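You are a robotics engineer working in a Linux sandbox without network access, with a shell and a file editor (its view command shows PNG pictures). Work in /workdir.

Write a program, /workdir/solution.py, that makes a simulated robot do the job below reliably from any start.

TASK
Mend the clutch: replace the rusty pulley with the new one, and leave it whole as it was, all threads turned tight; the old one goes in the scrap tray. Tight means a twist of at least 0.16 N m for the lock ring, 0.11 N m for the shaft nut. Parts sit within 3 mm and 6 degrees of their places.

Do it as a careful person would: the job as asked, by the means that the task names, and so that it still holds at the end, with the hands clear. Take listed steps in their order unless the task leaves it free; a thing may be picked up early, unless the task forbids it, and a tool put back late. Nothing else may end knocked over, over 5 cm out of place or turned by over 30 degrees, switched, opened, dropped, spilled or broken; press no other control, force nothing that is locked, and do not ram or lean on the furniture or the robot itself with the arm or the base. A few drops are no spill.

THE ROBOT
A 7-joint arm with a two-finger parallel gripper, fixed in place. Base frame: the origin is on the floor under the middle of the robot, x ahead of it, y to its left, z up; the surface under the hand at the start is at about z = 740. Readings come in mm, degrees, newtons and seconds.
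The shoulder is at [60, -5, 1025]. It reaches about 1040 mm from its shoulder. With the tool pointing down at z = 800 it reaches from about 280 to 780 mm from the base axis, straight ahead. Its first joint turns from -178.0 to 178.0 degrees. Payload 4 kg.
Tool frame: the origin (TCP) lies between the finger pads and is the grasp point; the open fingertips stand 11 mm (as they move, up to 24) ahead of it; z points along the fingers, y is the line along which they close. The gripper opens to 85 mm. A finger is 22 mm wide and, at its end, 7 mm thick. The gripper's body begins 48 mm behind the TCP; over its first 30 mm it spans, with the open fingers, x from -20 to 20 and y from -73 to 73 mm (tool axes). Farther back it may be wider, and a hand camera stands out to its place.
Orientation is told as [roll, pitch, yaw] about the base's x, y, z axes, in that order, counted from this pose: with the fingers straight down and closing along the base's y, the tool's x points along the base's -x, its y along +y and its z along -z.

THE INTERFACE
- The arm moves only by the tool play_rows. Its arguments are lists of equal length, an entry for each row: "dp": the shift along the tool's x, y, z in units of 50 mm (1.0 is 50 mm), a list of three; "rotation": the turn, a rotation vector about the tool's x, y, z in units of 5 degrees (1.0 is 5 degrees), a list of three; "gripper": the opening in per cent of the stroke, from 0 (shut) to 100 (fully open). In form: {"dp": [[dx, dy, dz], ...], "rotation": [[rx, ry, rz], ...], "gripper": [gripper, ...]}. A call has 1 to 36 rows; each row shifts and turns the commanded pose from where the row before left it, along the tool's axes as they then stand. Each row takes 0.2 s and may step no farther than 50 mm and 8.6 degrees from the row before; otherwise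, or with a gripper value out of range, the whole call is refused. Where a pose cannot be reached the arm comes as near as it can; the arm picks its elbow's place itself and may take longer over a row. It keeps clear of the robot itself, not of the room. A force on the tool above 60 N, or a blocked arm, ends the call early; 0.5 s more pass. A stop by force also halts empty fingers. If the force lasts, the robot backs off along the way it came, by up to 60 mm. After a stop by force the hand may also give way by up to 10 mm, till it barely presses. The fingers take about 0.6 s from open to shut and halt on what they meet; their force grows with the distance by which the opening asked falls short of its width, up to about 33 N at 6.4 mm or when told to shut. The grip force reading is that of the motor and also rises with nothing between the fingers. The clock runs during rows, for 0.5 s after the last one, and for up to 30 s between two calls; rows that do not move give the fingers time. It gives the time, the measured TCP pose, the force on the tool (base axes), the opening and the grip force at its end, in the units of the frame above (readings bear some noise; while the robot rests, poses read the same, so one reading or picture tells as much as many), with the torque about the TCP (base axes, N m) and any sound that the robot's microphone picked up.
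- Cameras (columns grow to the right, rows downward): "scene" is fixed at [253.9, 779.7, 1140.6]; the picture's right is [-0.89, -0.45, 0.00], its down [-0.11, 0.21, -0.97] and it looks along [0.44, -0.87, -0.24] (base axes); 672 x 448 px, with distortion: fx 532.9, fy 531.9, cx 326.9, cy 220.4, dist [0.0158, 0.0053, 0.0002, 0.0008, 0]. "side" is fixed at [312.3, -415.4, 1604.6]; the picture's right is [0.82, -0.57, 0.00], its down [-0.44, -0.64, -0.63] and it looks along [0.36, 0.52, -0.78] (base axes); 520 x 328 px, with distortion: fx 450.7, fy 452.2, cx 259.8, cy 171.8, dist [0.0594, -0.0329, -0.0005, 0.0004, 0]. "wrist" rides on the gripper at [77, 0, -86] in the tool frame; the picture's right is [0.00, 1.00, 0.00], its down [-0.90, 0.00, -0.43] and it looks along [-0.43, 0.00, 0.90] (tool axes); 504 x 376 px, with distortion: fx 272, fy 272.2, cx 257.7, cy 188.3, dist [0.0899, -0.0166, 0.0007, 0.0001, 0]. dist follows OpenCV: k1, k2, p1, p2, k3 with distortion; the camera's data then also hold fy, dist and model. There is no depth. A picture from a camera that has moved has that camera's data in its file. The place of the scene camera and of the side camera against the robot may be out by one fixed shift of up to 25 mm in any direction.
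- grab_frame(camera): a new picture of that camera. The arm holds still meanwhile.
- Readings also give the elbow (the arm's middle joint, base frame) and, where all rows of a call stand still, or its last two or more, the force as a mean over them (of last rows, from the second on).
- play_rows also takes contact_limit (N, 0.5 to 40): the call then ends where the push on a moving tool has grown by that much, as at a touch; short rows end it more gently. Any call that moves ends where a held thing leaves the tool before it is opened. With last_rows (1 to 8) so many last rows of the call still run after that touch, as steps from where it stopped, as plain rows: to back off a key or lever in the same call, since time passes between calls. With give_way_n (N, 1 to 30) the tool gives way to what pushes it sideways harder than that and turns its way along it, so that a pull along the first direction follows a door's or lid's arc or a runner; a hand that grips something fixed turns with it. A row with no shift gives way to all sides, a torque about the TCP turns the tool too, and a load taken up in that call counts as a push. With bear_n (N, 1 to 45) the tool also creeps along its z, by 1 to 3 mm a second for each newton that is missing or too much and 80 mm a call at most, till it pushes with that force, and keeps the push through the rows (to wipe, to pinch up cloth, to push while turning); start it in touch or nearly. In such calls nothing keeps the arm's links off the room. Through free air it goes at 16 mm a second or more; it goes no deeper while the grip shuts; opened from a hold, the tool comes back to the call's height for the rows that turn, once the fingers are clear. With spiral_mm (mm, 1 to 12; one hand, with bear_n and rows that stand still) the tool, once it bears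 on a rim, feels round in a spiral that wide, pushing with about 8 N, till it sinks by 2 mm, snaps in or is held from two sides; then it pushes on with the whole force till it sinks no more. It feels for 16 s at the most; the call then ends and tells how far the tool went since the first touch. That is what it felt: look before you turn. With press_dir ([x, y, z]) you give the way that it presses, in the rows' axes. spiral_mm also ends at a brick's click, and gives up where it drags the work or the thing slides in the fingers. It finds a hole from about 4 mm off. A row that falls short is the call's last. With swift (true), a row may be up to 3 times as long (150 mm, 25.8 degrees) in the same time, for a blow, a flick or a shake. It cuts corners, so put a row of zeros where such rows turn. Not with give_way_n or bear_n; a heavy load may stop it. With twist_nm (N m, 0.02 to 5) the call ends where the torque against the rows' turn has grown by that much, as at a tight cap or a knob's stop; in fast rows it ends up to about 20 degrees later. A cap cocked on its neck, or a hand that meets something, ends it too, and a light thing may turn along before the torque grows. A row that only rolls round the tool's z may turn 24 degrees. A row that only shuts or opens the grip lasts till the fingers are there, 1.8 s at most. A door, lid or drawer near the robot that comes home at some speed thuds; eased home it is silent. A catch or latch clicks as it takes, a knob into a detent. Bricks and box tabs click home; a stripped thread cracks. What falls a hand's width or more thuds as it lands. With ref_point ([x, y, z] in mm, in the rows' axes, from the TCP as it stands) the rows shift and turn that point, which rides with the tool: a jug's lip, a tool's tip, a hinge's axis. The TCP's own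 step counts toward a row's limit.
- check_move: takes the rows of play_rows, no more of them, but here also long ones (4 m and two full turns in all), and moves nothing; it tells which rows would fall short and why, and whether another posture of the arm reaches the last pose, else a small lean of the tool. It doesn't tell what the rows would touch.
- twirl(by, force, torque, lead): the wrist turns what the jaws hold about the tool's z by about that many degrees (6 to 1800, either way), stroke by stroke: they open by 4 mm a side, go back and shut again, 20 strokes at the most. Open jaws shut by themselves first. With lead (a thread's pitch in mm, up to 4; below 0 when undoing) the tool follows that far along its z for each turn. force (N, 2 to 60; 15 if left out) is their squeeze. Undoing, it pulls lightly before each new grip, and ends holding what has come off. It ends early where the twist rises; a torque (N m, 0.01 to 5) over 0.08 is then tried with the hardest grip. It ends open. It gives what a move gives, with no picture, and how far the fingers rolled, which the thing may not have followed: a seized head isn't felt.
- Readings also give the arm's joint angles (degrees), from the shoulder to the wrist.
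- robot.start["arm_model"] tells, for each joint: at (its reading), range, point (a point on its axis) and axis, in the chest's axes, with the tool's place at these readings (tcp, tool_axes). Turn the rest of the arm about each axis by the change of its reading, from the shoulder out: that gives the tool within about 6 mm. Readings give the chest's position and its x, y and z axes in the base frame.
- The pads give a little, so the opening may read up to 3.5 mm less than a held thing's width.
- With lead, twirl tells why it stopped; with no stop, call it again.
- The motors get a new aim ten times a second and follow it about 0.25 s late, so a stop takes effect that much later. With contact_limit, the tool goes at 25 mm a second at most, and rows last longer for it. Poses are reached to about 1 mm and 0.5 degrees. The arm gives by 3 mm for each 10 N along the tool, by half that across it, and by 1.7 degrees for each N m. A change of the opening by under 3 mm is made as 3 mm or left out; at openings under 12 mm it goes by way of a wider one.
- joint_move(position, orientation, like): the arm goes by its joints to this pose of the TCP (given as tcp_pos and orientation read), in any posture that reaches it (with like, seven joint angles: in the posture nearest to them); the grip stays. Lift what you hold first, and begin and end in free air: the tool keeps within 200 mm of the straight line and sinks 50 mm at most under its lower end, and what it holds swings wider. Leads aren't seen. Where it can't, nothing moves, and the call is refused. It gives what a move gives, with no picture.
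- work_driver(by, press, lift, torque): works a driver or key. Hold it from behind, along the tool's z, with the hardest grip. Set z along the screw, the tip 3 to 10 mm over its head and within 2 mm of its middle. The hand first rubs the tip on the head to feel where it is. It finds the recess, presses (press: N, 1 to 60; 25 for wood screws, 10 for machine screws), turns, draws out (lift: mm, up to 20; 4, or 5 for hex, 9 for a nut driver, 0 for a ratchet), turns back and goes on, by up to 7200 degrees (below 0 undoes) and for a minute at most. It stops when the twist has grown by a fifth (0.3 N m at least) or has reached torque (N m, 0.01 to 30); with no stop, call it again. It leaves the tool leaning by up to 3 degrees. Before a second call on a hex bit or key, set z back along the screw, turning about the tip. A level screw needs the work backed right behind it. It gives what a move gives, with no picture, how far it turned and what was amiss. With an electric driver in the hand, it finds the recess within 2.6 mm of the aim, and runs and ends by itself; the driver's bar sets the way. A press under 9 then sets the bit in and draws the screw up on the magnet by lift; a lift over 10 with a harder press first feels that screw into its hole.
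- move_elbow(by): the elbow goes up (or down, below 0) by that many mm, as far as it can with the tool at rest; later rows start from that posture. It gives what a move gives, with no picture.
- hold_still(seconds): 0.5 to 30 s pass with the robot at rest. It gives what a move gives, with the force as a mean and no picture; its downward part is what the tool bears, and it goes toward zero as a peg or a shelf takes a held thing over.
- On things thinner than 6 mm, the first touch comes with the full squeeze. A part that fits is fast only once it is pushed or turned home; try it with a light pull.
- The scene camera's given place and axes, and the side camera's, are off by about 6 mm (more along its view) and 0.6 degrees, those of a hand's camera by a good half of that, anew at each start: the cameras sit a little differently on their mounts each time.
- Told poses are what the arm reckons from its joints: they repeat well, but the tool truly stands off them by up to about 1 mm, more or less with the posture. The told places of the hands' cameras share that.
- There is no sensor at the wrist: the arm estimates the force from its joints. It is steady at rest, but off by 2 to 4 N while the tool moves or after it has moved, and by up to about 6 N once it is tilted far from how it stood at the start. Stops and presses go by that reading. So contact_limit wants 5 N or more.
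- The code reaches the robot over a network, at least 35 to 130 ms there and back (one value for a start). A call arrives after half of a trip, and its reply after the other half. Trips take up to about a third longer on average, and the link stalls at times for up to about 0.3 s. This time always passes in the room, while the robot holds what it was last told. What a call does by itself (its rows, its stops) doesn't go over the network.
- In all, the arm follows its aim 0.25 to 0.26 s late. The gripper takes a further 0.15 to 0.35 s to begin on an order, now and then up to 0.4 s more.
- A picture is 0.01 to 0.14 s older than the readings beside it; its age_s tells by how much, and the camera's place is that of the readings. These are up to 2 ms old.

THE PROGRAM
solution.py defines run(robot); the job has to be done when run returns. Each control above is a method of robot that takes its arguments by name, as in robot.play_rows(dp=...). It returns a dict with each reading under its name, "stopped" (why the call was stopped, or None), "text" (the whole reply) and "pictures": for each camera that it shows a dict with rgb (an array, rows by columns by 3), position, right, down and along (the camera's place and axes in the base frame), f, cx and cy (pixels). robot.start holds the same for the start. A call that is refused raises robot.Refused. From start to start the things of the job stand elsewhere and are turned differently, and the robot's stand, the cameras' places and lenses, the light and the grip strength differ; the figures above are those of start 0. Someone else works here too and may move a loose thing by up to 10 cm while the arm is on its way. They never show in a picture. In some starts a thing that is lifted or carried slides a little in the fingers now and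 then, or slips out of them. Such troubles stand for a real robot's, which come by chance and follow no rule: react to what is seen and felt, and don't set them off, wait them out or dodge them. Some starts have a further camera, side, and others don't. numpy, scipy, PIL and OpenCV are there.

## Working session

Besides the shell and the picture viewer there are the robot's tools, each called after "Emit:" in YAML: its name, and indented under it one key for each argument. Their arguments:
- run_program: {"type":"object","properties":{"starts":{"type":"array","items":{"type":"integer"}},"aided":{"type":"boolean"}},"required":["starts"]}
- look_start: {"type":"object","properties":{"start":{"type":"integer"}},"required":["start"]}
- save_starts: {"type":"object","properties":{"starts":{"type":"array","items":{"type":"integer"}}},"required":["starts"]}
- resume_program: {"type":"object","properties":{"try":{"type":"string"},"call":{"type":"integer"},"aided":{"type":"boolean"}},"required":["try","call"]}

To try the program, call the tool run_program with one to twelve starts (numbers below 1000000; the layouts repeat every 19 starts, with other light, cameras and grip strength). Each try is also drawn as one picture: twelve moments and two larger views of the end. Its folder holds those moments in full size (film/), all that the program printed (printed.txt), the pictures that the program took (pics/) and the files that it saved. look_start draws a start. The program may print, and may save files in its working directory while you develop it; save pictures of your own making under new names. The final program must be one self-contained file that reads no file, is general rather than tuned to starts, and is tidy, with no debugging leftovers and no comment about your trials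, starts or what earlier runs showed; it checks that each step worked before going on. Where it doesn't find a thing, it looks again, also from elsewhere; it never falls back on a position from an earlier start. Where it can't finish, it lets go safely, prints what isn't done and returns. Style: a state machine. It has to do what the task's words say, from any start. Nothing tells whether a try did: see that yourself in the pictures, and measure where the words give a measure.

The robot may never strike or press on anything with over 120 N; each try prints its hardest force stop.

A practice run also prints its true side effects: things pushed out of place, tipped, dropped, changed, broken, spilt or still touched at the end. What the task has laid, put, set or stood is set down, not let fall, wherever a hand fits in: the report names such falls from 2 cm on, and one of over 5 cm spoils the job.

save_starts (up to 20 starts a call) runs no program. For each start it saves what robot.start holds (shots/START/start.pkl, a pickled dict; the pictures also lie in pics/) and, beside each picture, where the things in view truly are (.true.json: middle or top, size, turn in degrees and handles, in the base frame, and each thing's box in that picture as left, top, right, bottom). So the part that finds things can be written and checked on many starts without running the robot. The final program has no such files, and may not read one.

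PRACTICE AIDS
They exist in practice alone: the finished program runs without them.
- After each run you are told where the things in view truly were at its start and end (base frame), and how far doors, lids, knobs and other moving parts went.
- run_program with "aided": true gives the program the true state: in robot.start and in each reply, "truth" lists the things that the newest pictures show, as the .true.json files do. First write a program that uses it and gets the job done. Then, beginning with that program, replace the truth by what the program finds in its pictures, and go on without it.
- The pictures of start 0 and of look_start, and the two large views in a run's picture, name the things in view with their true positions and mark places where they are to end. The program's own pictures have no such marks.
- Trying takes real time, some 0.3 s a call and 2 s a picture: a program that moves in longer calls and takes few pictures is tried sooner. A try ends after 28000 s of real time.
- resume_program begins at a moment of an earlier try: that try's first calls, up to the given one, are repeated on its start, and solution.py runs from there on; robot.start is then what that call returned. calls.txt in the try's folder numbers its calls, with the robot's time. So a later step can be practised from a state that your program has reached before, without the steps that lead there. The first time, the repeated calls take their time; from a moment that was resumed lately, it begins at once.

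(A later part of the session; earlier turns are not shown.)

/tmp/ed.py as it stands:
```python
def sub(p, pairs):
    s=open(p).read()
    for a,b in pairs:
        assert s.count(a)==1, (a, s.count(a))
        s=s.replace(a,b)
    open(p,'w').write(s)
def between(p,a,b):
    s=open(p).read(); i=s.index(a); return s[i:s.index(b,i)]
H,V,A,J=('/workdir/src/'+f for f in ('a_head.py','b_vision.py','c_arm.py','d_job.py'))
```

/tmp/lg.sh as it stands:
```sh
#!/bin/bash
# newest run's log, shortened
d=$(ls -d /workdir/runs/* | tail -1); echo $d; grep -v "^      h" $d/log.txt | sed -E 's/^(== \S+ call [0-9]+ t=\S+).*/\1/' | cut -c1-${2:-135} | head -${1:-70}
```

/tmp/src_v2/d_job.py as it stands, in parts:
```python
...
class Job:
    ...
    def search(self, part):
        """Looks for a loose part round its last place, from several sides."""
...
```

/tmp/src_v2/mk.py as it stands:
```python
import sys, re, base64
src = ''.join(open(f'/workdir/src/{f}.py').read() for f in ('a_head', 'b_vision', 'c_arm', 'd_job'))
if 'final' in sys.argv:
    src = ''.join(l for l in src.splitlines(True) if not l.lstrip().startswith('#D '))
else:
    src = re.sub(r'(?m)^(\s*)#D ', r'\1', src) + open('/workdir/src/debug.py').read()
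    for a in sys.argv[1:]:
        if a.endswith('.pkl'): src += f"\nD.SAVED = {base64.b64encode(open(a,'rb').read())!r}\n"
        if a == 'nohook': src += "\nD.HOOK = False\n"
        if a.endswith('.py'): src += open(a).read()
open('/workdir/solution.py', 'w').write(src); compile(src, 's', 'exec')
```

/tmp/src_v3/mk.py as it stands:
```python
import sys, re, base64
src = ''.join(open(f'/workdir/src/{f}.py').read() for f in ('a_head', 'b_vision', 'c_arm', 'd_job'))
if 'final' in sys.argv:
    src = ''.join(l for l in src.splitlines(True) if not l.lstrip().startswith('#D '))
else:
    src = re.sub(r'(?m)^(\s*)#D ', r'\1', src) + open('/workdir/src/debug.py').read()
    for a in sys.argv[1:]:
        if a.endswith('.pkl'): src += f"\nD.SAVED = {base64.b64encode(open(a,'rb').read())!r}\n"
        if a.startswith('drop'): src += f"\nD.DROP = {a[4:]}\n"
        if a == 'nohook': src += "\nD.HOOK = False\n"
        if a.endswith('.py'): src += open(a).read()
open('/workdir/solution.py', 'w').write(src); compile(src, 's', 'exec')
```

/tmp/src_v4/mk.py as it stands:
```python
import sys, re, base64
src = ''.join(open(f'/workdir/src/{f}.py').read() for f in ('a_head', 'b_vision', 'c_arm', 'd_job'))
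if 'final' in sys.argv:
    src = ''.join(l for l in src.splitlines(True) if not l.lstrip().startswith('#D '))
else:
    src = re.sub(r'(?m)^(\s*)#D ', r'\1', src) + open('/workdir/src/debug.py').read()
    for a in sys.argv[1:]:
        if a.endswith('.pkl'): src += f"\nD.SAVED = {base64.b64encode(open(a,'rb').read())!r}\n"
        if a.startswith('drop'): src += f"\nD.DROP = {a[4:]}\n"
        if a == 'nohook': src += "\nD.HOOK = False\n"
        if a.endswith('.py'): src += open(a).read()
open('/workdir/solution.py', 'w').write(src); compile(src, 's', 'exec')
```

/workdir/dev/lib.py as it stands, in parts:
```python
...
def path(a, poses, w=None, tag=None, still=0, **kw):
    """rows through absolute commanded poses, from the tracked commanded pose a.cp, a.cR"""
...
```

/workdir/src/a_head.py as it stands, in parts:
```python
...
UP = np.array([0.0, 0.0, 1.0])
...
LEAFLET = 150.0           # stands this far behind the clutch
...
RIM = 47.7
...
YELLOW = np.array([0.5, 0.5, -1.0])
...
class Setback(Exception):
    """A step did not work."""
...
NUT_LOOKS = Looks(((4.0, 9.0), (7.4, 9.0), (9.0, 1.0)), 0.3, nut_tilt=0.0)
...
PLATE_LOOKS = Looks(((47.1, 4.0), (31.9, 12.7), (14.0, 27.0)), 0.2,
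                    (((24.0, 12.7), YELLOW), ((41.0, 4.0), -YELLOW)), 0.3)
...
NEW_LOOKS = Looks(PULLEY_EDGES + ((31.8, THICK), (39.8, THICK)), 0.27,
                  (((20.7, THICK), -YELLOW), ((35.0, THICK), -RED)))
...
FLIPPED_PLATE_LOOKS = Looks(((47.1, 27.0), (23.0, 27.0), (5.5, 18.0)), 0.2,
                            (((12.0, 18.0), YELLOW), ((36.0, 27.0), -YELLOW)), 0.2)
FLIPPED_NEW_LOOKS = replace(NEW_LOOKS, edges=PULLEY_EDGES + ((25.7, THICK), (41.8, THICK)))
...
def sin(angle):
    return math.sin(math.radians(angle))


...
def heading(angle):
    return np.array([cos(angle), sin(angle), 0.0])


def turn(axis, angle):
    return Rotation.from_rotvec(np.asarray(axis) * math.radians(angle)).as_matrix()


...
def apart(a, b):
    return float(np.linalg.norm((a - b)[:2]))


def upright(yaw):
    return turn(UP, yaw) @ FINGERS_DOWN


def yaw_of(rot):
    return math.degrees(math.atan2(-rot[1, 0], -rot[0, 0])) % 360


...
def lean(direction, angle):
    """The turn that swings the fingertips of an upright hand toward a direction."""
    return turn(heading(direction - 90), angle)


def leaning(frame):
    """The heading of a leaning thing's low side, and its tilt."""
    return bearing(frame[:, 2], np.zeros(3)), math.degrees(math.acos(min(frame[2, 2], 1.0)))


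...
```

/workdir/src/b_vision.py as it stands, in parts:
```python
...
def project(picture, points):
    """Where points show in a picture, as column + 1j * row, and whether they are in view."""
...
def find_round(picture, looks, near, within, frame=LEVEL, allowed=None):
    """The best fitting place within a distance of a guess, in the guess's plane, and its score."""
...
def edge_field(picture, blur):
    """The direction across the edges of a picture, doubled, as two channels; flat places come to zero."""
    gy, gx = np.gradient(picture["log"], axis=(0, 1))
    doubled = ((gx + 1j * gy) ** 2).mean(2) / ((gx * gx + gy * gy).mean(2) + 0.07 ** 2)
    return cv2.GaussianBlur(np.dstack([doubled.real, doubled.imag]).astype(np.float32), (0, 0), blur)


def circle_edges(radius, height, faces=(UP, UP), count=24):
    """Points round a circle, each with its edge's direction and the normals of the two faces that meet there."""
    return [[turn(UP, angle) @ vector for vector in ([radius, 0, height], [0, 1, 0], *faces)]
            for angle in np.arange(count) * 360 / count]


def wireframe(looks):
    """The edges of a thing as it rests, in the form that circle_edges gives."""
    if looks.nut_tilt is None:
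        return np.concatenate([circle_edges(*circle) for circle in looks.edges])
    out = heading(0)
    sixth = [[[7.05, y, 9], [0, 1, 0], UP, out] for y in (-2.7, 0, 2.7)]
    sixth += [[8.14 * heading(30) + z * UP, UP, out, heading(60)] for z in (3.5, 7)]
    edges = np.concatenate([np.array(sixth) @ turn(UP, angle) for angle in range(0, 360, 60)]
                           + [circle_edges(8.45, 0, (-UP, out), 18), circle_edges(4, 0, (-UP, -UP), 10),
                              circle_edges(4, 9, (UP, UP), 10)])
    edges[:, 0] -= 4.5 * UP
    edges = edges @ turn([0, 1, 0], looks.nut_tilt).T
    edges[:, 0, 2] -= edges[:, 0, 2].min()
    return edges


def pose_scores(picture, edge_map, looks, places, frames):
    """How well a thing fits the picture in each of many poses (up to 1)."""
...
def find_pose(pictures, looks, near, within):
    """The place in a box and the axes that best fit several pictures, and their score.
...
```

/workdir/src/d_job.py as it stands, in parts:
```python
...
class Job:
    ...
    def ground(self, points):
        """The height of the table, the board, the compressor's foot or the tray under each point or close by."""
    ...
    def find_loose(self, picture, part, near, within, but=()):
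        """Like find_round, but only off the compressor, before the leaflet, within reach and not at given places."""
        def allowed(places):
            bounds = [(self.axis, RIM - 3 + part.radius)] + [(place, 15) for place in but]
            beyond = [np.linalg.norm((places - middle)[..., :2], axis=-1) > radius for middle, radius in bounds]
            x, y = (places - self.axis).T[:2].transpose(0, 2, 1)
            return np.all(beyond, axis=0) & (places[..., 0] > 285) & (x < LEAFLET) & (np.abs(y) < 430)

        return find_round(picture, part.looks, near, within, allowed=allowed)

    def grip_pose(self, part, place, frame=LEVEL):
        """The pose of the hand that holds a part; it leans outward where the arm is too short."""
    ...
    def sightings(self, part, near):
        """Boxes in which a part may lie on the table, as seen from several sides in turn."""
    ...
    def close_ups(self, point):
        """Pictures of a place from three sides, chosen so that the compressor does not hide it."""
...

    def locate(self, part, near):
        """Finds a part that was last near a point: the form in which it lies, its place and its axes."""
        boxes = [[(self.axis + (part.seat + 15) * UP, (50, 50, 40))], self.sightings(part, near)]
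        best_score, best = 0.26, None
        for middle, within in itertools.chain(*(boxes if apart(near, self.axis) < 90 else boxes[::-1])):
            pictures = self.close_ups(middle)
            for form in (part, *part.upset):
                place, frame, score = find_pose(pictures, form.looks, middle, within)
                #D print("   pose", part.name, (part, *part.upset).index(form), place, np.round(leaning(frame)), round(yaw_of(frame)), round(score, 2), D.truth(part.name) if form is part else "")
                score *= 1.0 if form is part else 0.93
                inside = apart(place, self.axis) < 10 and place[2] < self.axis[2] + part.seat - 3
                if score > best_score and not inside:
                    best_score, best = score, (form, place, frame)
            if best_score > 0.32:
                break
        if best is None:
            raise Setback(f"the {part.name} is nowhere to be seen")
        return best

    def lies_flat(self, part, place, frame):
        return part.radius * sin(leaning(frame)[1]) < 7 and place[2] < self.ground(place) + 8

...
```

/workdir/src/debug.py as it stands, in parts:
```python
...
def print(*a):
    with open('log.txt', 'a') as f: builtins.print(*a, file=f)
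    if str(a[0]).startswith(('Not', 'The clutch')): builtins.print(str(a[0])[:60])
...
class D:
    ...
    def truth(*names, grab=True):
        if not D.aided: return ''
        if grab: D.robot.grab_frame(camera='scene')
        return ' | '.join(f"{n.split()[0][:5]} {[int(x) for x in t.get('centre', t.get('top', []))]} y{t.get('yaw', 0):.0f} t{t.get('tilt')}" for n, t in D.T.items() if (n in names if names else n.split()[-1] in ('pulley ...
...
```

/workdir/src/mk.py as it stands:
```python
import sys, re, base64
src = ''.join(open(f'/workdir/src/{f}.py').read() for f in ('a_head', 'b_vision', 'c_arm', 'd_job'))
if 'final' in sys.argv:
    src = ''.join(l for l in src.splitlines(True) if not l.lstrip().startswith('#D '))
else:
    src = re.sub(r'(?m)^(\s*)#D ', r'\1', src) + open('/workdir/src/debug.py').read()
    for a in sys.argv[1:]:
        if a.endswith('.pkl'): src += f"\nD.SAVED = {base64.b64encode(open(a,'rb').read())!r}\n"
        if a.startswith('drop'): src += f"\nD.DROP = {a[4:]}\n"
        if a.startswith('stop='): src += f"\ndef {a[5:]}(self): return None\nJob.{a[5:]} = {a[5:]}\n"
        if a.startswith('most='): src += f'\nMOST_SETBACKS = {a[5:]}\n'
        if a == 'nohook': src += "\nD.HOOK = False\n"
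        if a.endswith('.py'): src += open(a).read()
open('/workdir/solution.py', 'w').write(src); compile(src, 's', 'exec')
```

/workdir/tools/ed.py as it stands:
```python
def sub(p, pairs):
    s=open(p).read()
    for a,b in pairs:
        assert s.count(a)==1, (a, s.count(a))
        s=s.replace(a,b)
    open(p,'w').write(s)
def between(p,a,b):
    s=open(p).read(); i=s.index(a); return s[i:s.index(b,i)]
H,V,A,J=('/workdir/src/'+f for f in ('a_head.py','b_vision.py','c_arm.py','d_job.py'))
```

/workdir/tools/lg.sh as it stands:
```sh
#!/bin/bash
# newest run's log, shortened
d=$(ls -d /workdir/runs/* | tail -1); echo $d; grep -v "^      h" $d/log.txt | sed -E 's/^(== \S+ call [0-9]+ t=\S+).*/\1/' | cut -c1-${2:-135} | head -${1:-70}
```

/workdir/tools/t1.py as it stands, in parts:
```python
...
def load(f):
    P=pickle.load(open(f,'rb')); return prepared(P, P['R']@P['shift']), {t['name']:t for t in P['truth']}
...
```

```bash
cd /workdir; grep -n "" runs/066_start0/log.txt | sed -E 's/ shaft \[.*//' | awk -F: '$1>=118 && $1<=210' | cut -c1-90 | grep -v "^[0-9]*:   pose shaft nut . .* 0\.[01][0-9]*$" | head -80
```

```text
118:   sighting shaft nut [286.4 258.3 748.5] 0.24
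120:   pose shaft nut 1 [301.4 248.4 746.2] [-27.  16.] 353 0.02 
121:   pose shaft nut 2 [296.2 243.3 739. ] [71. 15.] 41 0.02 
122:   sighting shaft nut [285.7 238.2 748.5] 0.17
123:   sighting shaft nut [517.9  -3.5 748.5] 0.34
124:   pose shaft nut 0 [517.9  10.  741.3] [107.  33.] 114 0.29
125:   pose shaft nut 1 [518.7   7.9 750. ] [-156.    6.] 2 0.27 
126:   pose shaft nut 2 [518.   11.5 739.3] [118.  16.] 4 0.29 
127:   sighting shaft nut [286.7 306.4 748.5] 0.24
129:   pose shaft nut 1 [300.8 308.1 757. ] [-47.  20.] 70 0.02 
130:   pose shaft nut 2 [301.3 297.  741.5] [46. 20.] 238 0.02 
131:   sighting shaft nut [393.2 438.5 748.5] 0.25
133:   pose shaft nut 1 [395.  428.3 747.8] [-146.    2.] 317 0.03 
134:   pose shaft nut 2 [391.1 426.7 745. ] [17. 15.] 324 0.02 
135:   sighting shaft nut [393.9 126.5 748.5] 0.23
137:   pose shaft nut 1 [407.8 113.  759.5] [-32.  17.] 100 0.03 
138:   pose shaft nut 2 [408.4 117.3 759.5] [-48.  19.] 215 0.02 
139:   sighting shaft nut [504.6 380.7 748.5] 0.16
140:   sighting shaft nut [504.6 380.7 748.5] 0.16
141:   sighting shaft nut [516.3 -27.5 748.5] 0.2
142:   pose shaft nut 0 [519.3 -12.5 740.1] [103.  38.] 45 0.22
143:   pose shaft nut 1 [520.4 -12.5 743.4] [175.   6.] 357 0.22 
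144:   pose shaft nut 2 [518.3 -12.5 739.1] [-146.   11.] 238 0.22 
145:   sighting shaft nut [517.   23.3 748.5] 0.23
146:   pose shaft nut 0 [518.9  37.8 739.1] [124.  29.] 71 0.32
147:   pose shaft nut 1 [515.5  36.6 742.4] [42. 13.] 95 0.27 
148:   pose shaft nut 2 [518.   36.9 739.3] [126.  18.] 9 0.29 
149:== remove_nut call 377 t=1262.8 axis [661.   29.6 852.5] new [725, 283, 762] y34 t0 | 
150:   see shaft nut [519.2  42.7 748.5] 0.31
151:   see shaft nut [519.2  42.7 748.5] 0.32
152:   landing error 0.2
153:   take shaft nut [519.7  43.  774.3] 0.0 24.2
154:Setback: the shaft nut is not gripped.
155:== recover call 387 t=1285.5 axis [661.   29.6 852.5] new [725, 283, 762] y34 t0 | dri
156:   sighting shaft nut [661.  -35.1 748.5] 0.35
157:   pose shaft nut 0 [662.  -39.4 767.6] [-112.   15.] 163 0.28
158:   pose shaft nut 1 [658.3 -43.8 773.3] [91. 14.] 103 0.25 
159:   pose shaft nut 2 [660.4 -41.  768.2] [-99.   8.] 109 0.29 
160:   sighting shaft nut [665.1  88.5 748.5] 0.32
161:   pose shaft nut 0 [663.6 101.7 771.4] [119.  37.] 158 0.28
162:   pose shaft nut 1 [659.6 102.  770.5] [-119.   16.] 267 0.25 
163:   pose shaft nut 2 [663.2 103.5 769.3] [78. 13.] 275 0.23 
164:   sighting shaft nut [517.1 -27.6 748.5] 0.21
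165:   pose shaft nut 0 [519.  -12.8 740.4] [100.  38.] 226 0.22
166:   pose shaft nut 1 [514.6 -12.6 744.8] [35. 17.] 96 0.22 
167:   pose shaft nut 2 [518.1 -12.6 739. ] [-132.   11.] 238 0.22 
168:   sighting shaft nut [516.4  20.4 748.5] 0.22
169:   pose shaft nut 0 [518.1  19.1 739.8] [-101.   31.] 2 0.28
170:   pose shaft nut 1 [518.5   8.8 750.7] [177.   8.] 1 0.26 
171:   pose shaft nut 2 [518.5   9.4 739.4] [-166.    6.] 181 0.28 
172:   sighting shaft nut [428.7 282.6 748.5] 0.5
173:   pose shaft nut 0 [424.6 283.8 742.3] [28. 26.] 339 0.21
174:   pose shaft nut 1 [426.1 284.8 739.7] [117.   2.] 133 0.33 
175:   pose shaft nut 2 [423.4 288.  735.7] [-45.  20.] 25 0.19 
176:   sighting shaft nut [519.9  -2.7 748.5] 0.3
177:   pose shaft nut 0 [518.1  11.3 741.2] [120.  27.] 50 0.29
178:   pose shaft nut 1 [519.4  11.3 743.9] [-162.    4.] 1 0.27 
179:   pose shaft nut 2 [517.7  11.9 739.2] [113.  14.] 184 0.28 
180:   sighting shaft nut [ 381.9 -243.4  748.5] 0.23
182:   pose shaft nut 1 [ 396.9 -232.3  759.5] [37. 17.] 23 0.04 
183:   pose shaft nut 2 [ 392.4 -231.6  758.7] [-62.  16.] 328 0.03 
184:   sighting shaft nut [ 618.9 -260.9  748.5] 0.25
185:   pose shaft nut 0 [ 613.7 -248.9  772.4] [-24.  30.] 235 0.21
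186:   pose shaft nut 1 [ 614.2 -250.6  768.2] [64. 11.] 66 0.19 
187:   pose shaft nut 2 [ 616.  -247.8  768.3] [-126.   18.] 342 0.21 
188:   sighting shaft nut [642.4  97.  748.5] 0.25
190:   pose shaft nut 1 [657.4 108.3 770.3] [-8. 14.] 180 0.19 
191:   pose shaft nut 2 [657.1 106.6 771.4] [103.  15.] 301 0.18 
192:   sighting shaft nut [ 753.1 -130.6  748.5] 0.27
193:   pose shaft nut 0 [ 746.  -115.7  765.4] [-122.   20.] 218 0.29
194:   pose shaft nut 1 [ 744.9 -121.8  770.4] [107.  14.] 2 0.23 
195:   pose shaft nut 2 [ 744.3 -121.2  772.5] [112.  14.] 228 0.29 
196:   sighting shaft nut [517.1  70.8 748.5] 0.29
197:   pose shaft nut 0 [517.8  65.8 742.3] [-97.  38.] 28 0.27
198:   pose shaft nut 1 [518.1  63.8 739.8] [-144.   16.] 178 0.27 
199:   pose shaft nut 2 [518.4  58.  739.9] [-125.   17.] 112 0.27 
200:   sighting shaft nut [516.4  86.8 748.5] 0.17
201:   sighting shaft nut [ 503.3 -314.8  748.5] 0.17
202:   sighting shaft nut [ 503.3 -314.8  748.5] 0.17
203:   pose shaft nut 0 [662.6  31.  893.5] [-175.   21.] 27 0.24
```

```bash
cd /workdir; sed -n 96,117p runs/066_start0/log.txt | sed -E 's/ shaft \[.*//' | cut -c1-90 | grep -n -A6 "lay error"; grep -n -A6 "lay error 2.1" runs/066_start0/log.txt | cut -c1-100; ls runs/066_start0 | grep '^p' | tr '\n' ' ' | cut -c1-900; cat /tmp/t1.py
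```

```text
12:   lay error 2.1
13-   sighting shaft nut [427.4 283.9 748.5] 0.45
14-   pose shaft nut 0 [425.  286.4 743.2] [-10.  24.] 46 0.21
15-   pose shaft nut 1 [427.2 285.4 739.5] [-173.    6.] 135 0.31 
16-   pose shaft nut 2 [424.1 288.6 733.8] [-46.  20.] 315 0.21 
17-   sighting shaft nut [285.4 437.7 748.5] 0.25
18-   pose shaft nut 0 [298.3 438.1 747.7] [80. 29.] 130 0.02
107:   lay error 2.1
108-   sighting shaft nut [427.4 283.9 748.5] 0.45
109-   pose shaft nut 0 [425.  286.4 743.2] [-10.  24.] 46 0.21 shaft [426, 285, 748] y36 t103
110-   pose shaft nut 1 [427.2 285.4 739.5] [-173.    6.] 135 0.31 
111-   pose shaft nut 2 [424.1 288.6 733.8] [-46.  20.] 315 0.21 
112-   sighting shaft nut [285.4 437.7 748.5] 0.25
113-   pose shaft nut 0 [298.3 438.1 747.7] [80. 29.] 130 0.02 shaft [426, 285, 748] y36 t103
p064_recover.pkl p066_recover.pkl p068_recover.pkl p071_recover.pkl p073_recover.pkl p075_recover.pkl p077_recover.pkl p080_recover.pkl p082_recover.pkl p084_recover.pkl p087_recover.pkl p089_recover.pkl p091_recover.pkl p093_recover.pkl p096_recover.pkl p098_recover.pkl p100_recover.pkl p103_recover.pkl p105_recover.pkl p107_recover.pkl p109_recover.pkl p112_recover.pkl p114_recover.pkl p116_recover.pkl p119_recover.pkl p121_recover.pkl p123_recover.pkl p125_recover.pkl p129_recover.pkl p131_recover.pkl p133_recover.pkl p136_recover.pkl p138_recover.pkl p140_recover.pkl p142_recover.pkl p146_recover.pkl p148_recover.pkl p150_recover.pkl p153_recover.pkl p156_recover.pkl p158_recover.pkl p160_recover.pkl p164_recover.pkl p166_recover.pkl p168_recover.pkl p171_recover.pkl p173_recover.pkl p175_recover.pkl p177_recover.pkl p181_recover.pkl p183_recover.pkl p185_recover.pkl p190_remove_nut.
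import glob, pickle, time, sys
exec(open('/workdir/src/a_head.py').read()+open('/workdir/src/b_vision.py').read())
np.set_printoptions(precision=1, suppress=True)
def load(f):
    P=pickle.load(open(f,'rb')); return prepared(P, P['R']@P['shift']), {t['name']:t for t in P['truth']}
if __name__=='__main__':
  tiles=[]
  for d in sorted(glob.glob('/workdir/runs/044*'))[:8]:
    f=sorted(glob.glob(d+'/p*_remove_plate.pkl'))[0]
    P,T=load(f)
    c=np.array(T['drive plate']['centre'],float); c[2]=880
    pl,sc=find_round(P,PLATE_LOOKS,c,5)
    print(d[-8:], rivet_angle(P,pl), round(sc,2))
    tiles.append(np.clip(np.exp(plan_view(P,pl+5*UP,110,0.5)[0])-20,0,255).astype(np.uint8))
  cv2.imwrite('/tmp/v.png',np.vstack([np.hstack(tiles[:4]),np.hstack(tiles[4:])])[...,::-1])
  for d in sorted(glob.glob('/workdir/runs/044*'))[:4]:
    fs=sorted(glob.glob(d+'/p*_scrap_pulley.pkl'))
    P,T=load(fs[1]); c=np.array(T['rusty pulley']['centre'],float)
    t=time.time(); r=find_pose([P],RUSTY_LOOKS,np.array([c[0]+5,c[1]-10,871.]),[55,55,25]); 
    print(r[0]+lean(r[1],-r[2])@UP*13, np.round(r[1:],2), T['rusty pulley']['centre'],T['rusty pulley'].get('tilt'), round(bearing(c)+100), round(time.time()-t,1))
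```

```bash
cd /workdir; cat > tools/cases.py <<'EOF'
exec(open('/workdir/tools/t1.py').read().split("if __name__")[0])
import re, os
def cases(run):
    fs = sorted(glob.glob(f'/workdir/runs/{run}/p*_recover.pkl'), key=lambda f: int(os.path.basename(f)[1:].split('_')[0]))
    pics = []
    for f in fs:
        P = pickle.load(open(f, 'rb'))
        over = np.abs(P['R'] - lean(0, 12) @ upright(180)).max() < 0.02
        if not over and P['w'] > 80: pics.append(f)
    out = []; last = None; axis = None
    for l in open(f'/workdir/runs/{run}/log.txt'):
        m = re.search(r'axis \[([^\]]*)\]', l)
        if m: axis = np.array(m.group(1).split(), float)
        m = re.match(r'\s+sighting [a-z ]+ \[([^\]]*)\]', l)
        if m: last = np.array(m.group(1).split(), float)
        m = re.match(r'\s+pose ([a-z ]+) 0 \[([^\]]*)\].*? (\S+) \[([^\]]*)\] y(\S+) t(\S+)', l)
        if m:
            place = np.array(m.group(2).split(), float)
            on = place[2] > 820
            out.append(dict(name=m.group(1), files=pics[:3], on=on, near=last, axis=axis, true=np.array(m.group(4).split(','), float), tilt=float(m.group(6)), found=place))
            pics = pics[3:]
    return out
if __name__ == '__main__':
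    for r in sorted(os.listdir('/workdir/runs')):
        if r >= '054':
            try: C = cases(r)
            except Exception as e: print(r, e); continue
            print(r, len(C), [(c['name'][:3], int(c['tilt']), len(c['files'])) for c in C if apart(c['found'], c['true']) < 12])
EOF
python3 tools/cases.py
```

```text
054_start22 0 []
055_start17 135 [('sha', 98, 3), ('sha', 98, 3), ('sha', 98, 3), ('sha', 98, 3), ('sha', 98, 3), ('sha', 98, 3), ('sha', 98, 3), ('sha', 98, 3), ('sha', 98, 3)]
056_start17 3 [('sha', 98, 3), ('sha', 103, 3), ('sha', 0, 3)]
057_start12 5 [('sha', 180, 3), ('sha', 180, 3), ('sha', 105, 3), ('sha', 0, 3), ('sha', 0, 3)]
058_start10 2 [('new', 180, 3)]
059_start16 3 [('dri', 180, 3), ('dri', 180, 3), ('dri', 180, 3)]
060_start10 6 [('new', 180, 3), ('new', 180, 3), ('new', 180, 3), ('new', 177, 3), ('new', 180, 3)]
061_start16 6 [('dri', 180, 3), ('dri', 180, 3), ('dri', 180, 3), ('dri', 180, 3), ('dri', 180, 3)]
062_start10 4 [('new', 180, 3), ('new', 180, 3)]
063_start16 3 [('dri', 180, 3), ('dri', 180, 3), ('dri', 0, 3)]
064_start10 4 [('new', 180, 3), ('new', 180, 3), ('new', 0, 3)]
065_start15 3 [('sha', 105, 3), ('sha', 0, 3)]
066_start0 47 [('sha', 103, 3), ('sha', 103, 3), ('sha', 103, 3), ('sha', 103, 3), ('sha', 103, 3), ('sha', 103, 3), ('sha', 0, 3)]
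```

```bash
cd /workdir; cat > /tmp/w1.py <<'EOF'
exec(open('/workdir/tools/cases.py').read().split("if __name__ == '__main__':\n    for r")[0])
C = cases('066_start0')
true = [c for c in C if apart(c['found'], c['true']) < 12]
false = [c for c in C if apart(c['found'], c['true']) >= 12 and not c['on']]
sel = [true[0], true[4], false[3], [c for c in false if abs(c['found'][0]-518.9) < 0.2][0]]
rows = []
L = replace(NUT_LOOKS, nut_tilt=100.0)
for c in sel:
    ps = [load(f)[0] for f in c['files']]
    place, frame, score = find_pose(ps, L, np.array([*c['found'][:2], c['found'][2]]), (12, 12, 12))
    print(place, np.round(leaning(frame)), round(score, 2))
    row = []
    for P in ps:
        px, _ = project(P, place[None]); x, y = int(px[0].real), int(px[0].imag)
        im = cv2.copyMakeBorder(P['rgb'], 40, 40, 40, 40, cv2.BORDER_CONSTANT)[y:y + 80, x:x + 80]
        im = cv2.resize(im, None, fx=3, fy=3, interpolation=cv2.INTER_CUBIC); o = im.copy()
        pts = place + wireframe(L)[:, 0] @ frame.T
        for q in project(P, pts)[0]: cv2.circle(o, (int((q.real - x + 40.5) * 3), int((q.imag - y + 40.5) * 3)), 1, (255, 0, 0), -1)
        row += [im, o] if P is ps[0] else [im]
    rows.append(np.hstack(row))
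cv2.imwrite('/tmp/v.png', np.vstack(rows)[..., ::-1])
EOF
python3 /tmp/w1.py
```

```text
[577.1  45.1 748.1] [-86.  13.] 0.32
[426.5 284.6 739.5] [127.   4.] 0.31
[714.5  41.4 785.2] [134.  20.] 0.32
[517.1  43.9 734.8] [-148.   17.] 0.3
```

View /tmp/v.png

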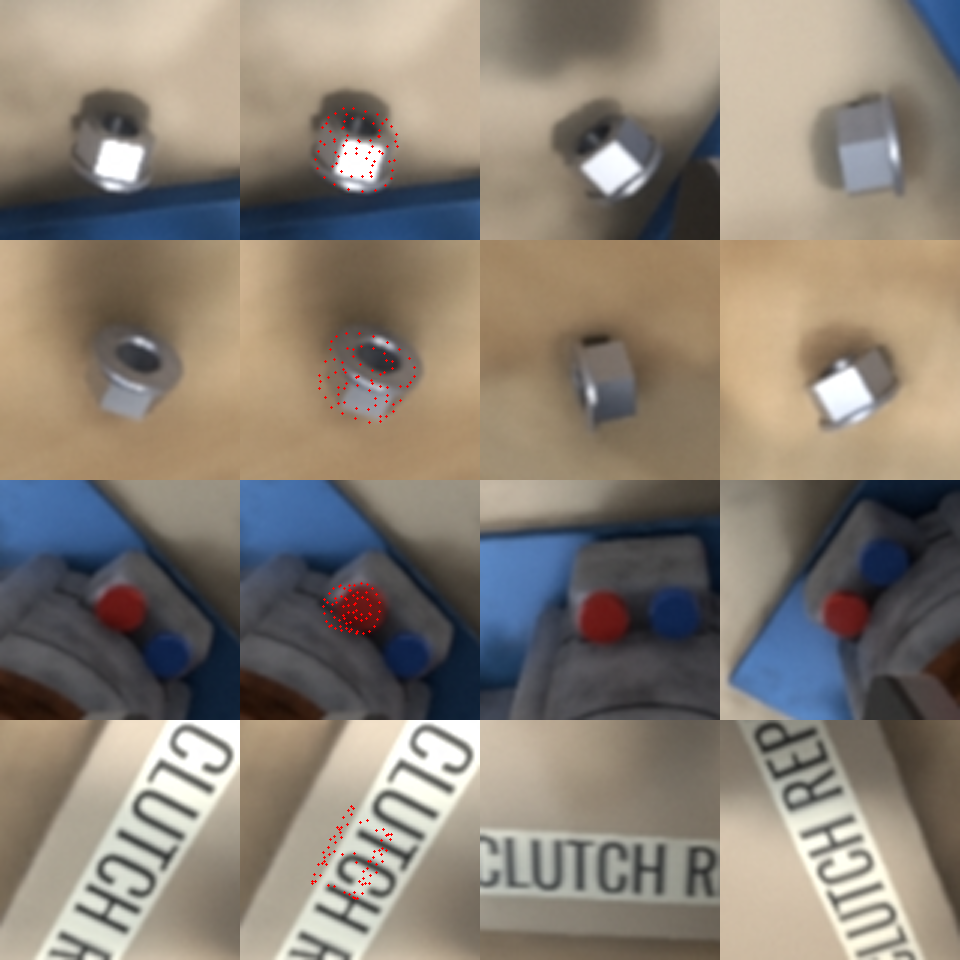

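```bash
cd /workdir; nproc; cat > /tmp/w2.py <<'EOF'
import os; os.environ['OMP_NUM_THREADS']='1'; os.environ['OPENBLAS_NUM_THREADS']='1'
exec(open('/workdir/tools/cases.py').read().split("if __name__ == '__main__':\n    for r")[0])
cv2.setNumThreads(1)
from multiprocessing import Pool
T, F = [], []
for r in ('055_start17', '056_start17', '057_start12', '065_start15', '066_start0'):
    seen = []
    for c in cases(r):
        if len(c['files']) < 3 or not c['name'].startswith('sha'): continue
        key = c['found']
        if any(np.linalg.norm(key - k) < 8 and t == c['tilt'] for k, t in seen): continue
        seen.append((key, c['tilt']))
        (T if apart(c['found'], c['true']) < 12 else F).append(dict(c, run=r))
pickle.dump((T, F), open('/tmp/cases.pkl', 'wb'))
print(len(T), len(F))
t = time.time(); c = T[0]; ps = [load(f)[0] for f in c['files']]
print(find_pose(ps, NUT_LOOKS, c['found'], (15, 15, 15))[2], time.time() - t)
for c in T: print(c['run'], c['true'], c['tilt'], c['on'])
EOF
python3 /tmp/w2.py
```

```text
2
15 62
0.23190173510779996 2.345763921737671
055_start17 [409. 304. 748.] 98.0 False
055_start17 [409. 304. 748.] 98.0 False
056_start17 [409. 304. 748.] 98.0 False
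056_start17 [362. -68. 748.] 103.0 False
056_start17 [365. -51. 744.] 0.0 False
057_start12 [ 427. -134.  744.] 180.0 False
057_start12 [ 360. -370.  744.] 180.0 False
057_start12 [ 381. -356.  748.] 105.0 False
057_start12 [ 377. -356.  744.] 0.0 False
057_start12 [ 467. -267.  753.] 0.0 False
065_start15 [377. 334. 748.] 105.0 False
065_start15 [392. 322. 744.] 0.0 False
066_start0 [578.  41. 757.] 103.0 False
066_start0 [426. 285. 748.] 103.0 False
066_start0 [436. 272. 744.] 0.0 False
```

```bash
cd /workdir; cat > /tmp/w3.py <<'EOF'
import os, sys; os.environ['OMP_NUM_THREADS']='1'; os.environ['OPENBLAS_NUM_THREADS']='1'
exec(open('/workdir/tools/cases.py').read().split("if __name__ == '__main__':\n    for r")[0])
cv2.setNumThreads(1)
from multiprocessing import Pool
T, F = pickle.load(open('/tmp/cases.pkl', 'rb'))
FORMS = [replace(NUT_LOOKS, nut_tilt=t) for t in (0., 100., 180.)]
def one(c):
    ps = [load(f)[0] for f in c['files']]
    return [find_pose(ps, L, c['found'], (12, 12, 12)) for L in FORMS]
if __name__ == '__main__':
    with Pool(2) as p: R = p.map(one, T + F)
    pickle.dump(R, open('/tmp/fits.pkl', 'wb'))
EOF
time python3 /tmp/w3.py
```

```text
real	4m51.586s
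user	7m55.484s
sys	1m26.413s
```

```bash
cd /workdir; cat > /tmp/w4.py <<'EOF'
import os, sys; os.environ['OMP_NUM_THREADS']='1'; os.environ['OPENBLAS_NUM_THREADS']='1'
exec(open('/workdir/tools/cases.py').read().split("if __name__ == '__main__':\n    for r")[0])
cv2.setNumThreads(1)
from multiprocessing import Pool
T, F = pickle.load(open('/tmp/cases.pkl', 'rb')); R = pickle.load(open('/tmp/fits.pkl', 'rb'))
FORMS = [replace(NUT_LOOKS, nut_tilt=t) for t in (0., 100., 180.)]
wf0 = wireframe
def wf(looks, junction=False, flange=8.45, top=9.0):
    out = heading(0)
    sixth = [[[7.05, y, top], [0, 1, 0], UP, out] for y in (-2.7, 0, 2.7)]
    sixth += [[8.14 * heading(30) + z * UP, UP, out, heading(60)] for z in (3.5, 7)]
    if junction: sixth += [[[7.05, y, junction], [0, 1, 0], out, out] for y in (-2, 2)]
    edges = np.concatenate([np.array(sixth) @ turn(UP, angle) for angle in range(0, 360, 60)]
                           + [circle_edges(flange, 0, (-UP, out), 18), circle_edges(4, 0, (-UP, -UP), 10), circle_edges(4, top, (UP, UP), 10)])
    edges[:, 0] -= 4.5 * UP
    edges = edges @ turn([0, 1, 0], looks.nut_tilt).T
    edges[:, 0, 2] -= edges[:, 0, 2].min()
    return edges
def ef(picture, blur, c=0.07, chroma=0):
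    im = picture['log']
    if chroma: im = np.dstack([im, chroma * (im @ YELLOW)])
    gy, gx = np.gradient(im, axis=(0, 1))
    doubled = ((gx + 1j * gy) ** 2).mean(2) / ((gx * gx + gy * gy).mean(2) + c ** 2)
    return cv2.GaussianBlur(np.dstack([doubled.real, doubled.imag]).astype(np.float32), (0, 0), blur)
def refine(ps, maps, L, place, frame):
    rng = np.random.default_rng(0); best = np.zeros((1, 7))
    for sp in (0.8, 0.6, 0.4, 0.3, 0.15):
        poses = np.concatenate([best, np.resize(best, (250, 7)) + rng.normal(0, sp, (250, 7)) * [1, 1, 1, .04, .04, .12, 1]])
        fr = frame @ Rotation.from_euler("zxy", poses[:, [5, 3, 4]]).as_matrix()
        s = sum(pose_scores(P, m, L, place + poses[:, :3] + poses[:, 6:] * P['right'], fr) for P, m in zip(ps, maps)) / 3
        best = poses[np.argsort(-s)[:8]]
    return s.max()
VAR = eval(sys.argv[1])
def one(i):
    global wireframe
    c = (T + F)[i]; ps = [load(f)[0] for f in c['files']]; out = []
    for v, w in VAR:
        W = {L: wf(L, **w) for L in FORMS}; wireframe = W.get
        maps = [ef(P, 0.5, **v) for P in ps]
        out.append([refine(ps, maps, L, *R[i][k][:2]) for k, L in enumerate(FORMS)])
    return out
if __name__ == '__main__':
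    idx = list(range(len(T))) + [len(T) + j for j in np.argsort([-max(r[2] for r in x) for x in R[len(T):]])[:22]]
    with Pool(2) as p: S = np.array(p.map(one, idx))
    np.set_printoptions(precision=0, linewidth=200)
    for k, v in enumerate(VAR):
        form = [0 if c['tilt'] < 20 else 1 if c['tilt'] < 150 else 2 for c in T]
        t = np.array([S[i, k, f] for i, f in enumerate(form)]); other = np.array([np.delete(S[i, k], f).max() for i, f in enumerate(form)])
        print(v); print('  true', 100 * t); print('  wrongform', 100 * other); print('  false', 100 * np.sort(S[len(T):, k].max(1))[::-1][:10], 'ratio', round(t.min() / S[len(T):, k].max(), 2))
EOF
time python3 /tmp/w4.py "[({},{}),(dict(c=0.04),{}),(dict(c=0.025),{}),(dict(c=0.04,chroma=2),{}),(dict(c=0.04),dict(junction=1.2))]"
```

```text
({}, {})
  true [38. 38. 39. 36. 54. 56.  0. 17. 23.  9. 37. 60. 32. 31. 56.]
  wrongform [23. 22. 23. 21. 45. 42.  0. 20. 35. 10. 22. 49. 31. 21. 47.]
  false [39. 36. 32. 31. 30. 30. 29. 28. 28. 27.] ratio 0.0
({'c': 0.04}, {})
  true [48. 48. 48. 46. 64. 65.  0. 19. 30. 11. 46. 68. 40. 42. 67.]
  wrongform [30. 30. 31. 29. 54. 49.  0. 22. 45. 11. 29. 57. 39. 30. 56.]
  false [46. 43. 38. 38. 37. 36. 35. 34. 34. 32.] ratio 0.0
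({'c': 0.025}, {})
  true [54. 54. 54. 52. 70. 71.  0. 19. 36. 11. 52. 72. 45. 48. 73.]
  wrongform [36. 35. 37. 35. 60. 54.  0. 25. 51. 12. 34. 62. 44. 37. 62.]
  false [50. 47. 42. 42. 41. 41. 38. 38. 37. 36.] ratio 0.0
({'c': 0.04, 'chroma': 2}, {})
  true [52. 53. 54. 51. 71. 69.  0. 20. 34. 11. 51. 74. 43. 46. 71.]
  wrongform [35. 33. 35. 33. 60. 50.  0. 23. 49. 11. 32. 62. 40. 33. 60.]
  false [56. 55. 37. 37. 36. 36. 35. 33. 33. 33.] ratio 0.0
({'c': 0.04}, {'junction': 1.2})
  true [45. 45. 46. 42. 60. 62.  0. 20. 29. 10. 42. 66. 40. 39. 63.]
  wrongform [30. 31. 31. 29. 55. 49.  0. 22. 42. 10. 29. 57. 38. 31. 56.]
  false [48. 46. 36. 36. 35. 34. 34. 34. 33. 32.] ratio 0.0
real	0m12.097s
user	0m21.383s
sys	0m0.779s
```

```bash
cd /workdir; python3 - <<'EOF'
s=open('/tmp/w4.py').read()
s=s.replace("print('  false', 100","print('  where', [((T+F)[idx[len(T)+j]]['run'][:3], *np.round(R[idx[len(T)+j]][S[len(T)+j,k].argmax()][0]).astype(int).tolist(), int(S[len(T)+j,k].argmax())) for j in np.argsort(-S[len(T):,k].max(1))[:7]]); print('  false', 100")
open('/tmp/w4.py','w').write(s)
EOF
python3 /tmp/w4.py "[(dict(c=0.04,chroma=2),{}),(dict(c=0.07,chroma=3),{}),(dict(c=0.04,chroma=4),{}),(dict(c=0.04,chroma=2),dict(flange=9)),(dict(c=0.04,chroma=2),dict(top=8.5))]"
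```

```text
({'c': 0.04, 'chroma': 2}, {})
  true [52. 53. 54. 51. 71. 69.  0. 20. 34. 11. 51. 74. 43. 46. 71.]
  wrongform [35. 33. 35. 33. 60. 50.  0. 23. 49. 11. 32. 62. 40. 33. 60.]
  where [('066', 713, 20, 786, 2), ('066', 712, 41, 785, 2), ('066', 519, 38, 739, 0), ('066', 664, 103, 772, 0), ('066', 517, 22, 734, 1), ('066', 517, 21, 734, 1), ('066', 665, -41, 772, 0)]
  false [56. 55. 37. 37. 36. 36. 35. 33. 33. 33.] ratio 0.0
({'c': 0.07, 'chroma': 3}, {})
  true [46. 47. 47. 44. 66. 62.  0. 19. 28.  9. 44. 70. 35. 39. 65.]
  wrongform [30. 28. 29. 28. 54. 43.  0. 21. 42. 10. 27. 57. 33. 27. 53.]
  where [('066', 713, 20, 786, 2), ('066', 712, 41, 785, 2), ('066', 665, -41, 772, 0), ('066', 519, 38, 739, 0), ('066', 664, 103, 772, 0), ('055', 668, 112, 754, 1), ('055', 615, 179, 897, 0)]
  false [54. 54. 31. 31. 30. 30. 30. 29. 29. 29.] ratio 0.0
({'c': 0.04, 'chroma': 4}, {})
  true [58. 59. 60. 56. 77. 73.  0. 21. 40. 10. 56. 78. 49. 53. 75.]
  wrongform [43. 39. 40. 40. 66. 53.  0. 27. 55. 11. 36. 67. 44. 38. 64.]
  where [('066', 713, 20, 786, 2), ('066', 712, 41, 785, 2), ('066', 664, 103, 772, 0), ('066', 665, -41, 772, 0), ('055', 615, 179, 897, 0), ('066', 517, 22, 734, 1), ('066', 517, 44, 735, 1)]
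  false [65. 63. 40. 38. 38. 38. 38. 37. 37. 35.] ratio 0.0
({'c': 0.04, 'chroma': 2}, {'flange': 9})
  true [51. 52. 53. 50. 73. 72.  0. 20. 33. 10. 50. 75. 44. 47. 73.]
  wrongform [34. 32. 33. 33. 56. 49.  0. 23. 50. 11. 32. 56. 40. 32. 57.]
  where [('066', 712, 41, 785, 2), ('066', 711, 20, 786, 0), ('066', 517, 44, 735, 1), ('066', 517, 21, 734, 1), ('066', 517, 22, 734, 1), ('066', 664, 103, 772, 0), ('066', 665, -41, 772, 0)]
  false [51. 51. 38. 37. 37. 37. 35. 35. 33. 32.] ratio 0.0
({'c': 0.04, 'chroma': 2}, {'top': 8.5})
  true [52. 53. 54. 49. 71. 69.  0. 20. 34. 10. 50. 73. 40. 46. 71.]
  wrongform [35. 33. 34. 33. 60. 50.  0. 25. 47. 11. 31. 62. 40. 32. 59.]
  where [('066', 713, 20, 786, 2), ('066', 712, 41, 785, 2), ('066', 517, 44, 735, 1), ('066', 517, 22, 734, 1), ('066', 517, 21, 734, 1), ('066', 664, 103, 772, 0), ('066', 665, -41, 772, 0)]
  false [55. 55. 38. 38. 37. 36. 35. 34. 33. 33.] ratio 0.0
```

```bash
cd /workdir; cat > /tmp/e2.py <<'EOF'
exec(open('/tmp/ed.py').read())
sub(V, [('''    gy, gx = np.gradient(picture["log"], axis=(0, 1))
    doubled = ((gx + 1j * gy) ** 2).mean(2) / ((gx * gx + gy * gy).mean(2) + 0.07 ** 2)''',
'''    gy, gx = np.gradient(np.dstack([picture["log"], 4 * picture["log"] @ YELLOW]), axis=(0, 1))
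    doubled = ((gx + 1j * gy) ** 2).mean(2) / ((gx * gx + gy * gy).mean(2) + 0.04 ** 2)'''),
('circle_edges(8.45, 0, (-UP, out), 18)', 'circle_edges(8.8, 0, (-UP, out), 18)')])
old = between(J, "    def locate(self", "    def lies_flat")
new = '''    def can_rest(self, part, place, frame):
        """Whether a pose is neither sunk into the clutch or the table nor hanging in the air beside them."""
        height = place[2] - self.axis[2]
        if height > -40:
            return apart(place, self.axis) > 10 or height > part.seat - 3
        return -11 < place[2] - self.ground(place) < 8 + part.radius * sin(leaning(frame)[1])

    def locate(self, part, near):
        """Finds a part that was last near a point: the form in which it lies, its place and its axes."""
        boxes = [[(self.axis + (part.seat + 15) * UP, (50, 50, 40))], self.sightings(part, near)]
        best_score, best = 0.37, None
        for middle, within in itertools.chain(*(boxes if apart(near, self.axis) < 90 else boxes[::-1])):
            pictures = self.close_ups(middle)
            for form in (part, *part.upset):
                place, frame, score = find_pose(pictures, form.looks, middle, within)
                #D print("   pose", part.name, (part, *part.upset).index(form), place, np.round(leaning(frame)), round(yaw_of(frame)), round(score, 2), D.truth(part.name) if form is part else "")
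                if score > best_score and self.can_rest(part, place, frame):
                    best_score, best = score, (form, place, frame)
            if best_score > 0.45:
                break
        if best is None:
            raise Setback(f"the {part.name} is nowhere to be seen")
        return best

'''
sub(J, [(old, new)])
EOF
python3 /tmp/e2.py; grep -h "   pose" runs/049_start*/log.txt | head -3; cat > /tmp/w5.py <<'EOF'
import os, sys; os.environ['OMP_NUM_THREADS']='1'; os.environ['OPENBLAS_NUM_THREADS']='1'
exec(open('/workdir/tools/cases.py').read().split("if __name__ == '__main__':\n    for r")[0])
cv2.setNumThreads(1)
from multiprocessing import Pool
L = {'new': (NEW_LOOKS, FLIPPED_NEW_LOOKS), 'dri': (PLATE_LOOKS, FLIPPED_PLATE_LOOKS)}
C = [c for r in ('058_start10', '063_start16', '064_start10', '062_start10') for c in cases(r) if len(c['files']) == 3]
def one(c):
    ps = [load(f)[0] for f in c['files']]
    r = [find_pose(ps, l, c['found'], (50, 50, 40) if c['on'] else (15, 15, 15)) for l in L[c['name'][:3]]]
    return c['name'], c['true'], c['tilt'], [(np.round(p), round(leaning(f)[1]), round(s, 2)) for p, f, s in r]
if __name__ == '__main__':
    with Pool(2) as p:
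        for x in p.map(one, C): print(*x)
EOF
time python3 /tmp/w5.py
```

```text
   pose shaft nut [661.6  30.4 893. ] 166 14 0.24 shaft [578, 41, 757] y-122 t103
   pose shaft nut [662.7 -21.8 773.5] -29 14 0.31 shaft [578, 41, 757] y-122 t103
   pose shaft nut [661.6  30.3 892.9] 170 17 0.24 shaft [578, 41, 757] y-122 t103
new pulley [702. 295. 762.] 180.0 [(array([662., 130., 859.]), 3, 0.32), (array([659., 130., 840.]), 11, 0.33)]
new pulley [702. 295. 762.] 180.0 [(array([702., 294., 750.]), 1, 0.66), (array([702., 294., 750.]), 0, 0.86)]
drive plate [539. -84. 762.] 180.0 [(array([541., -78., 747.]), 23, 0.17), (array([540., -83., 749.]), 0, 0.71)]
drive plate [427. 236. 754.] 180.0 [(array([428., 238., 741.]), 19, 0.17), (array([427., 236., 740.]), 0, 0.78)]
drive plate [388. 306. 753.] 0.0 [(array([388., 306., 741.]), 0, 0.83), (array([400., 307., 733.]), 9, 0.28)]
new pulley [702. 295. 762.] 180.0 [(array([661., 129., 845.]), 4, 0.31), (array([661., 129., 842.]), 6, 0.34)]
new pulley [702. 295. 762.] 180.0 [(array([703., 294., 751.]), 1, 0.66), (array([703., 294., 750.]), 0, 0.85)]
new pulley [426. 385. 753.] 180.0 [(array([427., 385., 742.]), 1, 0.68), (array([427., 385., 741.]), 0, 0.87)]
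new pulley [410. 398. 753.] 0.0 [(array([411., 397., 742.]), 1, 0.88), (array([412., 398., 741.]), 1, 0.66)]
new pulley [702. 295. 762.] 180.0 [(array([662., 129., 846.]), 4, 0.32), (array([662., 129., 843.]), 6, 0.34)]
new pulley [702. 295. 762.] 180.0 [(array([702., 294., 750.]), 1, 0.66), (array([703., 294., 750.]), 0, 0.86)]
new pulley [426. 386. 753.] 180.0 [(array([428., 385., 742.]), 0, 0.68), (array([428., 384., 742.]), 0, 0.87)]
new pulley [454. 366. 788.] 90.0 [(array([662., 130., 844.]), 7, 0.31), (array([662., 128., 840.]), 8, 0.34)]
real	1m3.121s
user	1m51.255s
sys	0m13.360s
```

```bash
cd /workdir; cat > /tmp/e3.py <<'EOF'
exec(open('/tmp/ed.py').read())
old = between(J, "        def allowed(places):", "        return find_round(picture, part.looks, near, within, allowed")
new = '''        def allowed(places):
            def off(middle):
                return np.linalg.norm((places - middle)[..., :2], axis=-1)

            x, y = np.moveaxis(places - self.axis, -1, 0)[:2]
            return np.all([off(near) < within, off(self.axis) > RIM - 3 + part.radius, *(off(place) > 15 for place in but),
                           places[..., 0] > 285, x < LEAFLET, np.abs(y) < 430], axis=0)

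'''
sub(J, [(old, new)])
EOF
python3 /tmp/e3.py; python3 src/mk.py nohook runs/049_start0/s058_recover.pkl most=4 stop=remove_plate
```

```text
(no output)
```

Emit:
resume_program:
  try: "049_start0"
  call: 58
  aided: true

```text
start 0: the program ran to its end; ended at 468 s after 84 calls; force stops 0; side effects: none; picture: runs/067_start0/film.png
truly, at the start (base frame, mm): new pulley middle [725.0, 283.0, 762.0], turned 34.0 degrees; drive plate middle [661.0, 30.0, 893.0], turned -90.0 degrees; shaft nut middle [661.0, 30.0, 911.0], turned -90.0 degrees; rusty pulley middle [661.0, 30.0, 866.0], turned -90.0 degrees; scrap tray top [681.0, -185.0, 753.0], turned -90.0 degrees
truly, at the end (base frame, mm): new pulley middle [725.0, 283.0, 762.0], turned 34.0 degrees; drive plate middle [661.0, 30.0, 893.0], turned -90.0 degrees; shaft nut middle [416.0, 31.0, 744.0], turned 90.0 degrees; rusty pulley middle [661.0, 30.0, 866.0], turned -90.0 degrees; scrap tray top [681.0, -185.0, 753.0], turned -90.0 degrees; clutch repair board middle [646.0, 30.0, 744.0], turned -90.0 degrees; small compressor middle [661.0, 30.0, 833.0], turned -90.0 degrees; scrap tray middle [681.0, -185.0, 763.0], turned -90.0 degrees
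```

```bash
/tmp/lg.sh 50 120; cd /workdir; python3 src/mk.py nohook runs/049_start3/s058_recover.pkl most=4 stop=remove_plate
```

```text
/workdir/runs/067_start0
== recover call 59 t=0
   pose shaft nut 0 [662.2  26.7 896. ] [124.  26.] 305 0.4 shaft [578, 41, 757] y-122 t103
   pose shaft nut 1 [709.6  21.6 952.9] [-88.  11.] 136 0.33 
   pose shaft nut 2 [656.2  30.8 896.4] [-29.  16.] 51 0.32 
   sighting shaft nut [574.7  43.2 748.5] 0.3
   pose shaft nut 0 [576.5  41.6 752.8] [88. 21.] 240 0.43 shaft [578, 41, 757] y-122 t103
   pose shaft nut 1 [576.7  42.4 747.1] [-96.   5.] 338 0.52 
   pose shaft nut 2 [578.8  42.2 750.9] [137.  13.] 217 0.39 
   grasp 337.5465432938555 12 0 [ 1.   0.1 -1.2] [-2.8, -0.3, 5.0]
   take shaft nut [574.8  43.8 776.8] 17.1 32.6
   lay error 0.2
   sighting shaft nut [427.4 284.6 748.5] 0.47
   pose shaft nut 0 [425.1 288.  743.8] [-80.  26.] 163 0.42 shaft [426, 286, 748] y33 t103
   pose shaft nut 1 [425.6 286.2 739.3] [5. 2.] 131 0.54 
   pose shaft nut 2 [426.6 286.1 738.6] [140.  14.] 180 0.37 
   grasp 131.07391900707762 30 0 [-0.5 -0.5 -0. ] [1.1, -0.3, 1.3]
   take shaft nut [430.  281.9 768.1] 17.1 32.9
   tipped [-0.3  0.7 21.6] 17.1 shaft [439, 269, 757] y66 t11
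     back [-15.5  20.4  35.1] shaft [436, 270, 744] y78 t0
   sighting shaft nut [435.7 270.  748.5] 0.73
   pose shaft nut 0 [435.2 270.4 739. ] [-30.   1.] 318 0.79 shaft [436, 270, 744] y78 t0
   pose shaft nut 1 [434.5 266.8 740.5] [51. 19.] 274 0.39 
   pose shaft nut 2 [434.6 272.1 738.1] [-60.  14.] 22 0.65 
== remove_nut call 124 t=433.3
   see shaft nut [435.5 268.8 739.5] 0.68
   landing error 0.1
   take shaft nut [435.7 268.5 765.9] 14.1 32.7
   lay error -0.2
   see shaft nut [415.9  29.9 740. ] 0.68
== remove_plate call 141 t=468.2
== give_up call 142 t=468.2
```

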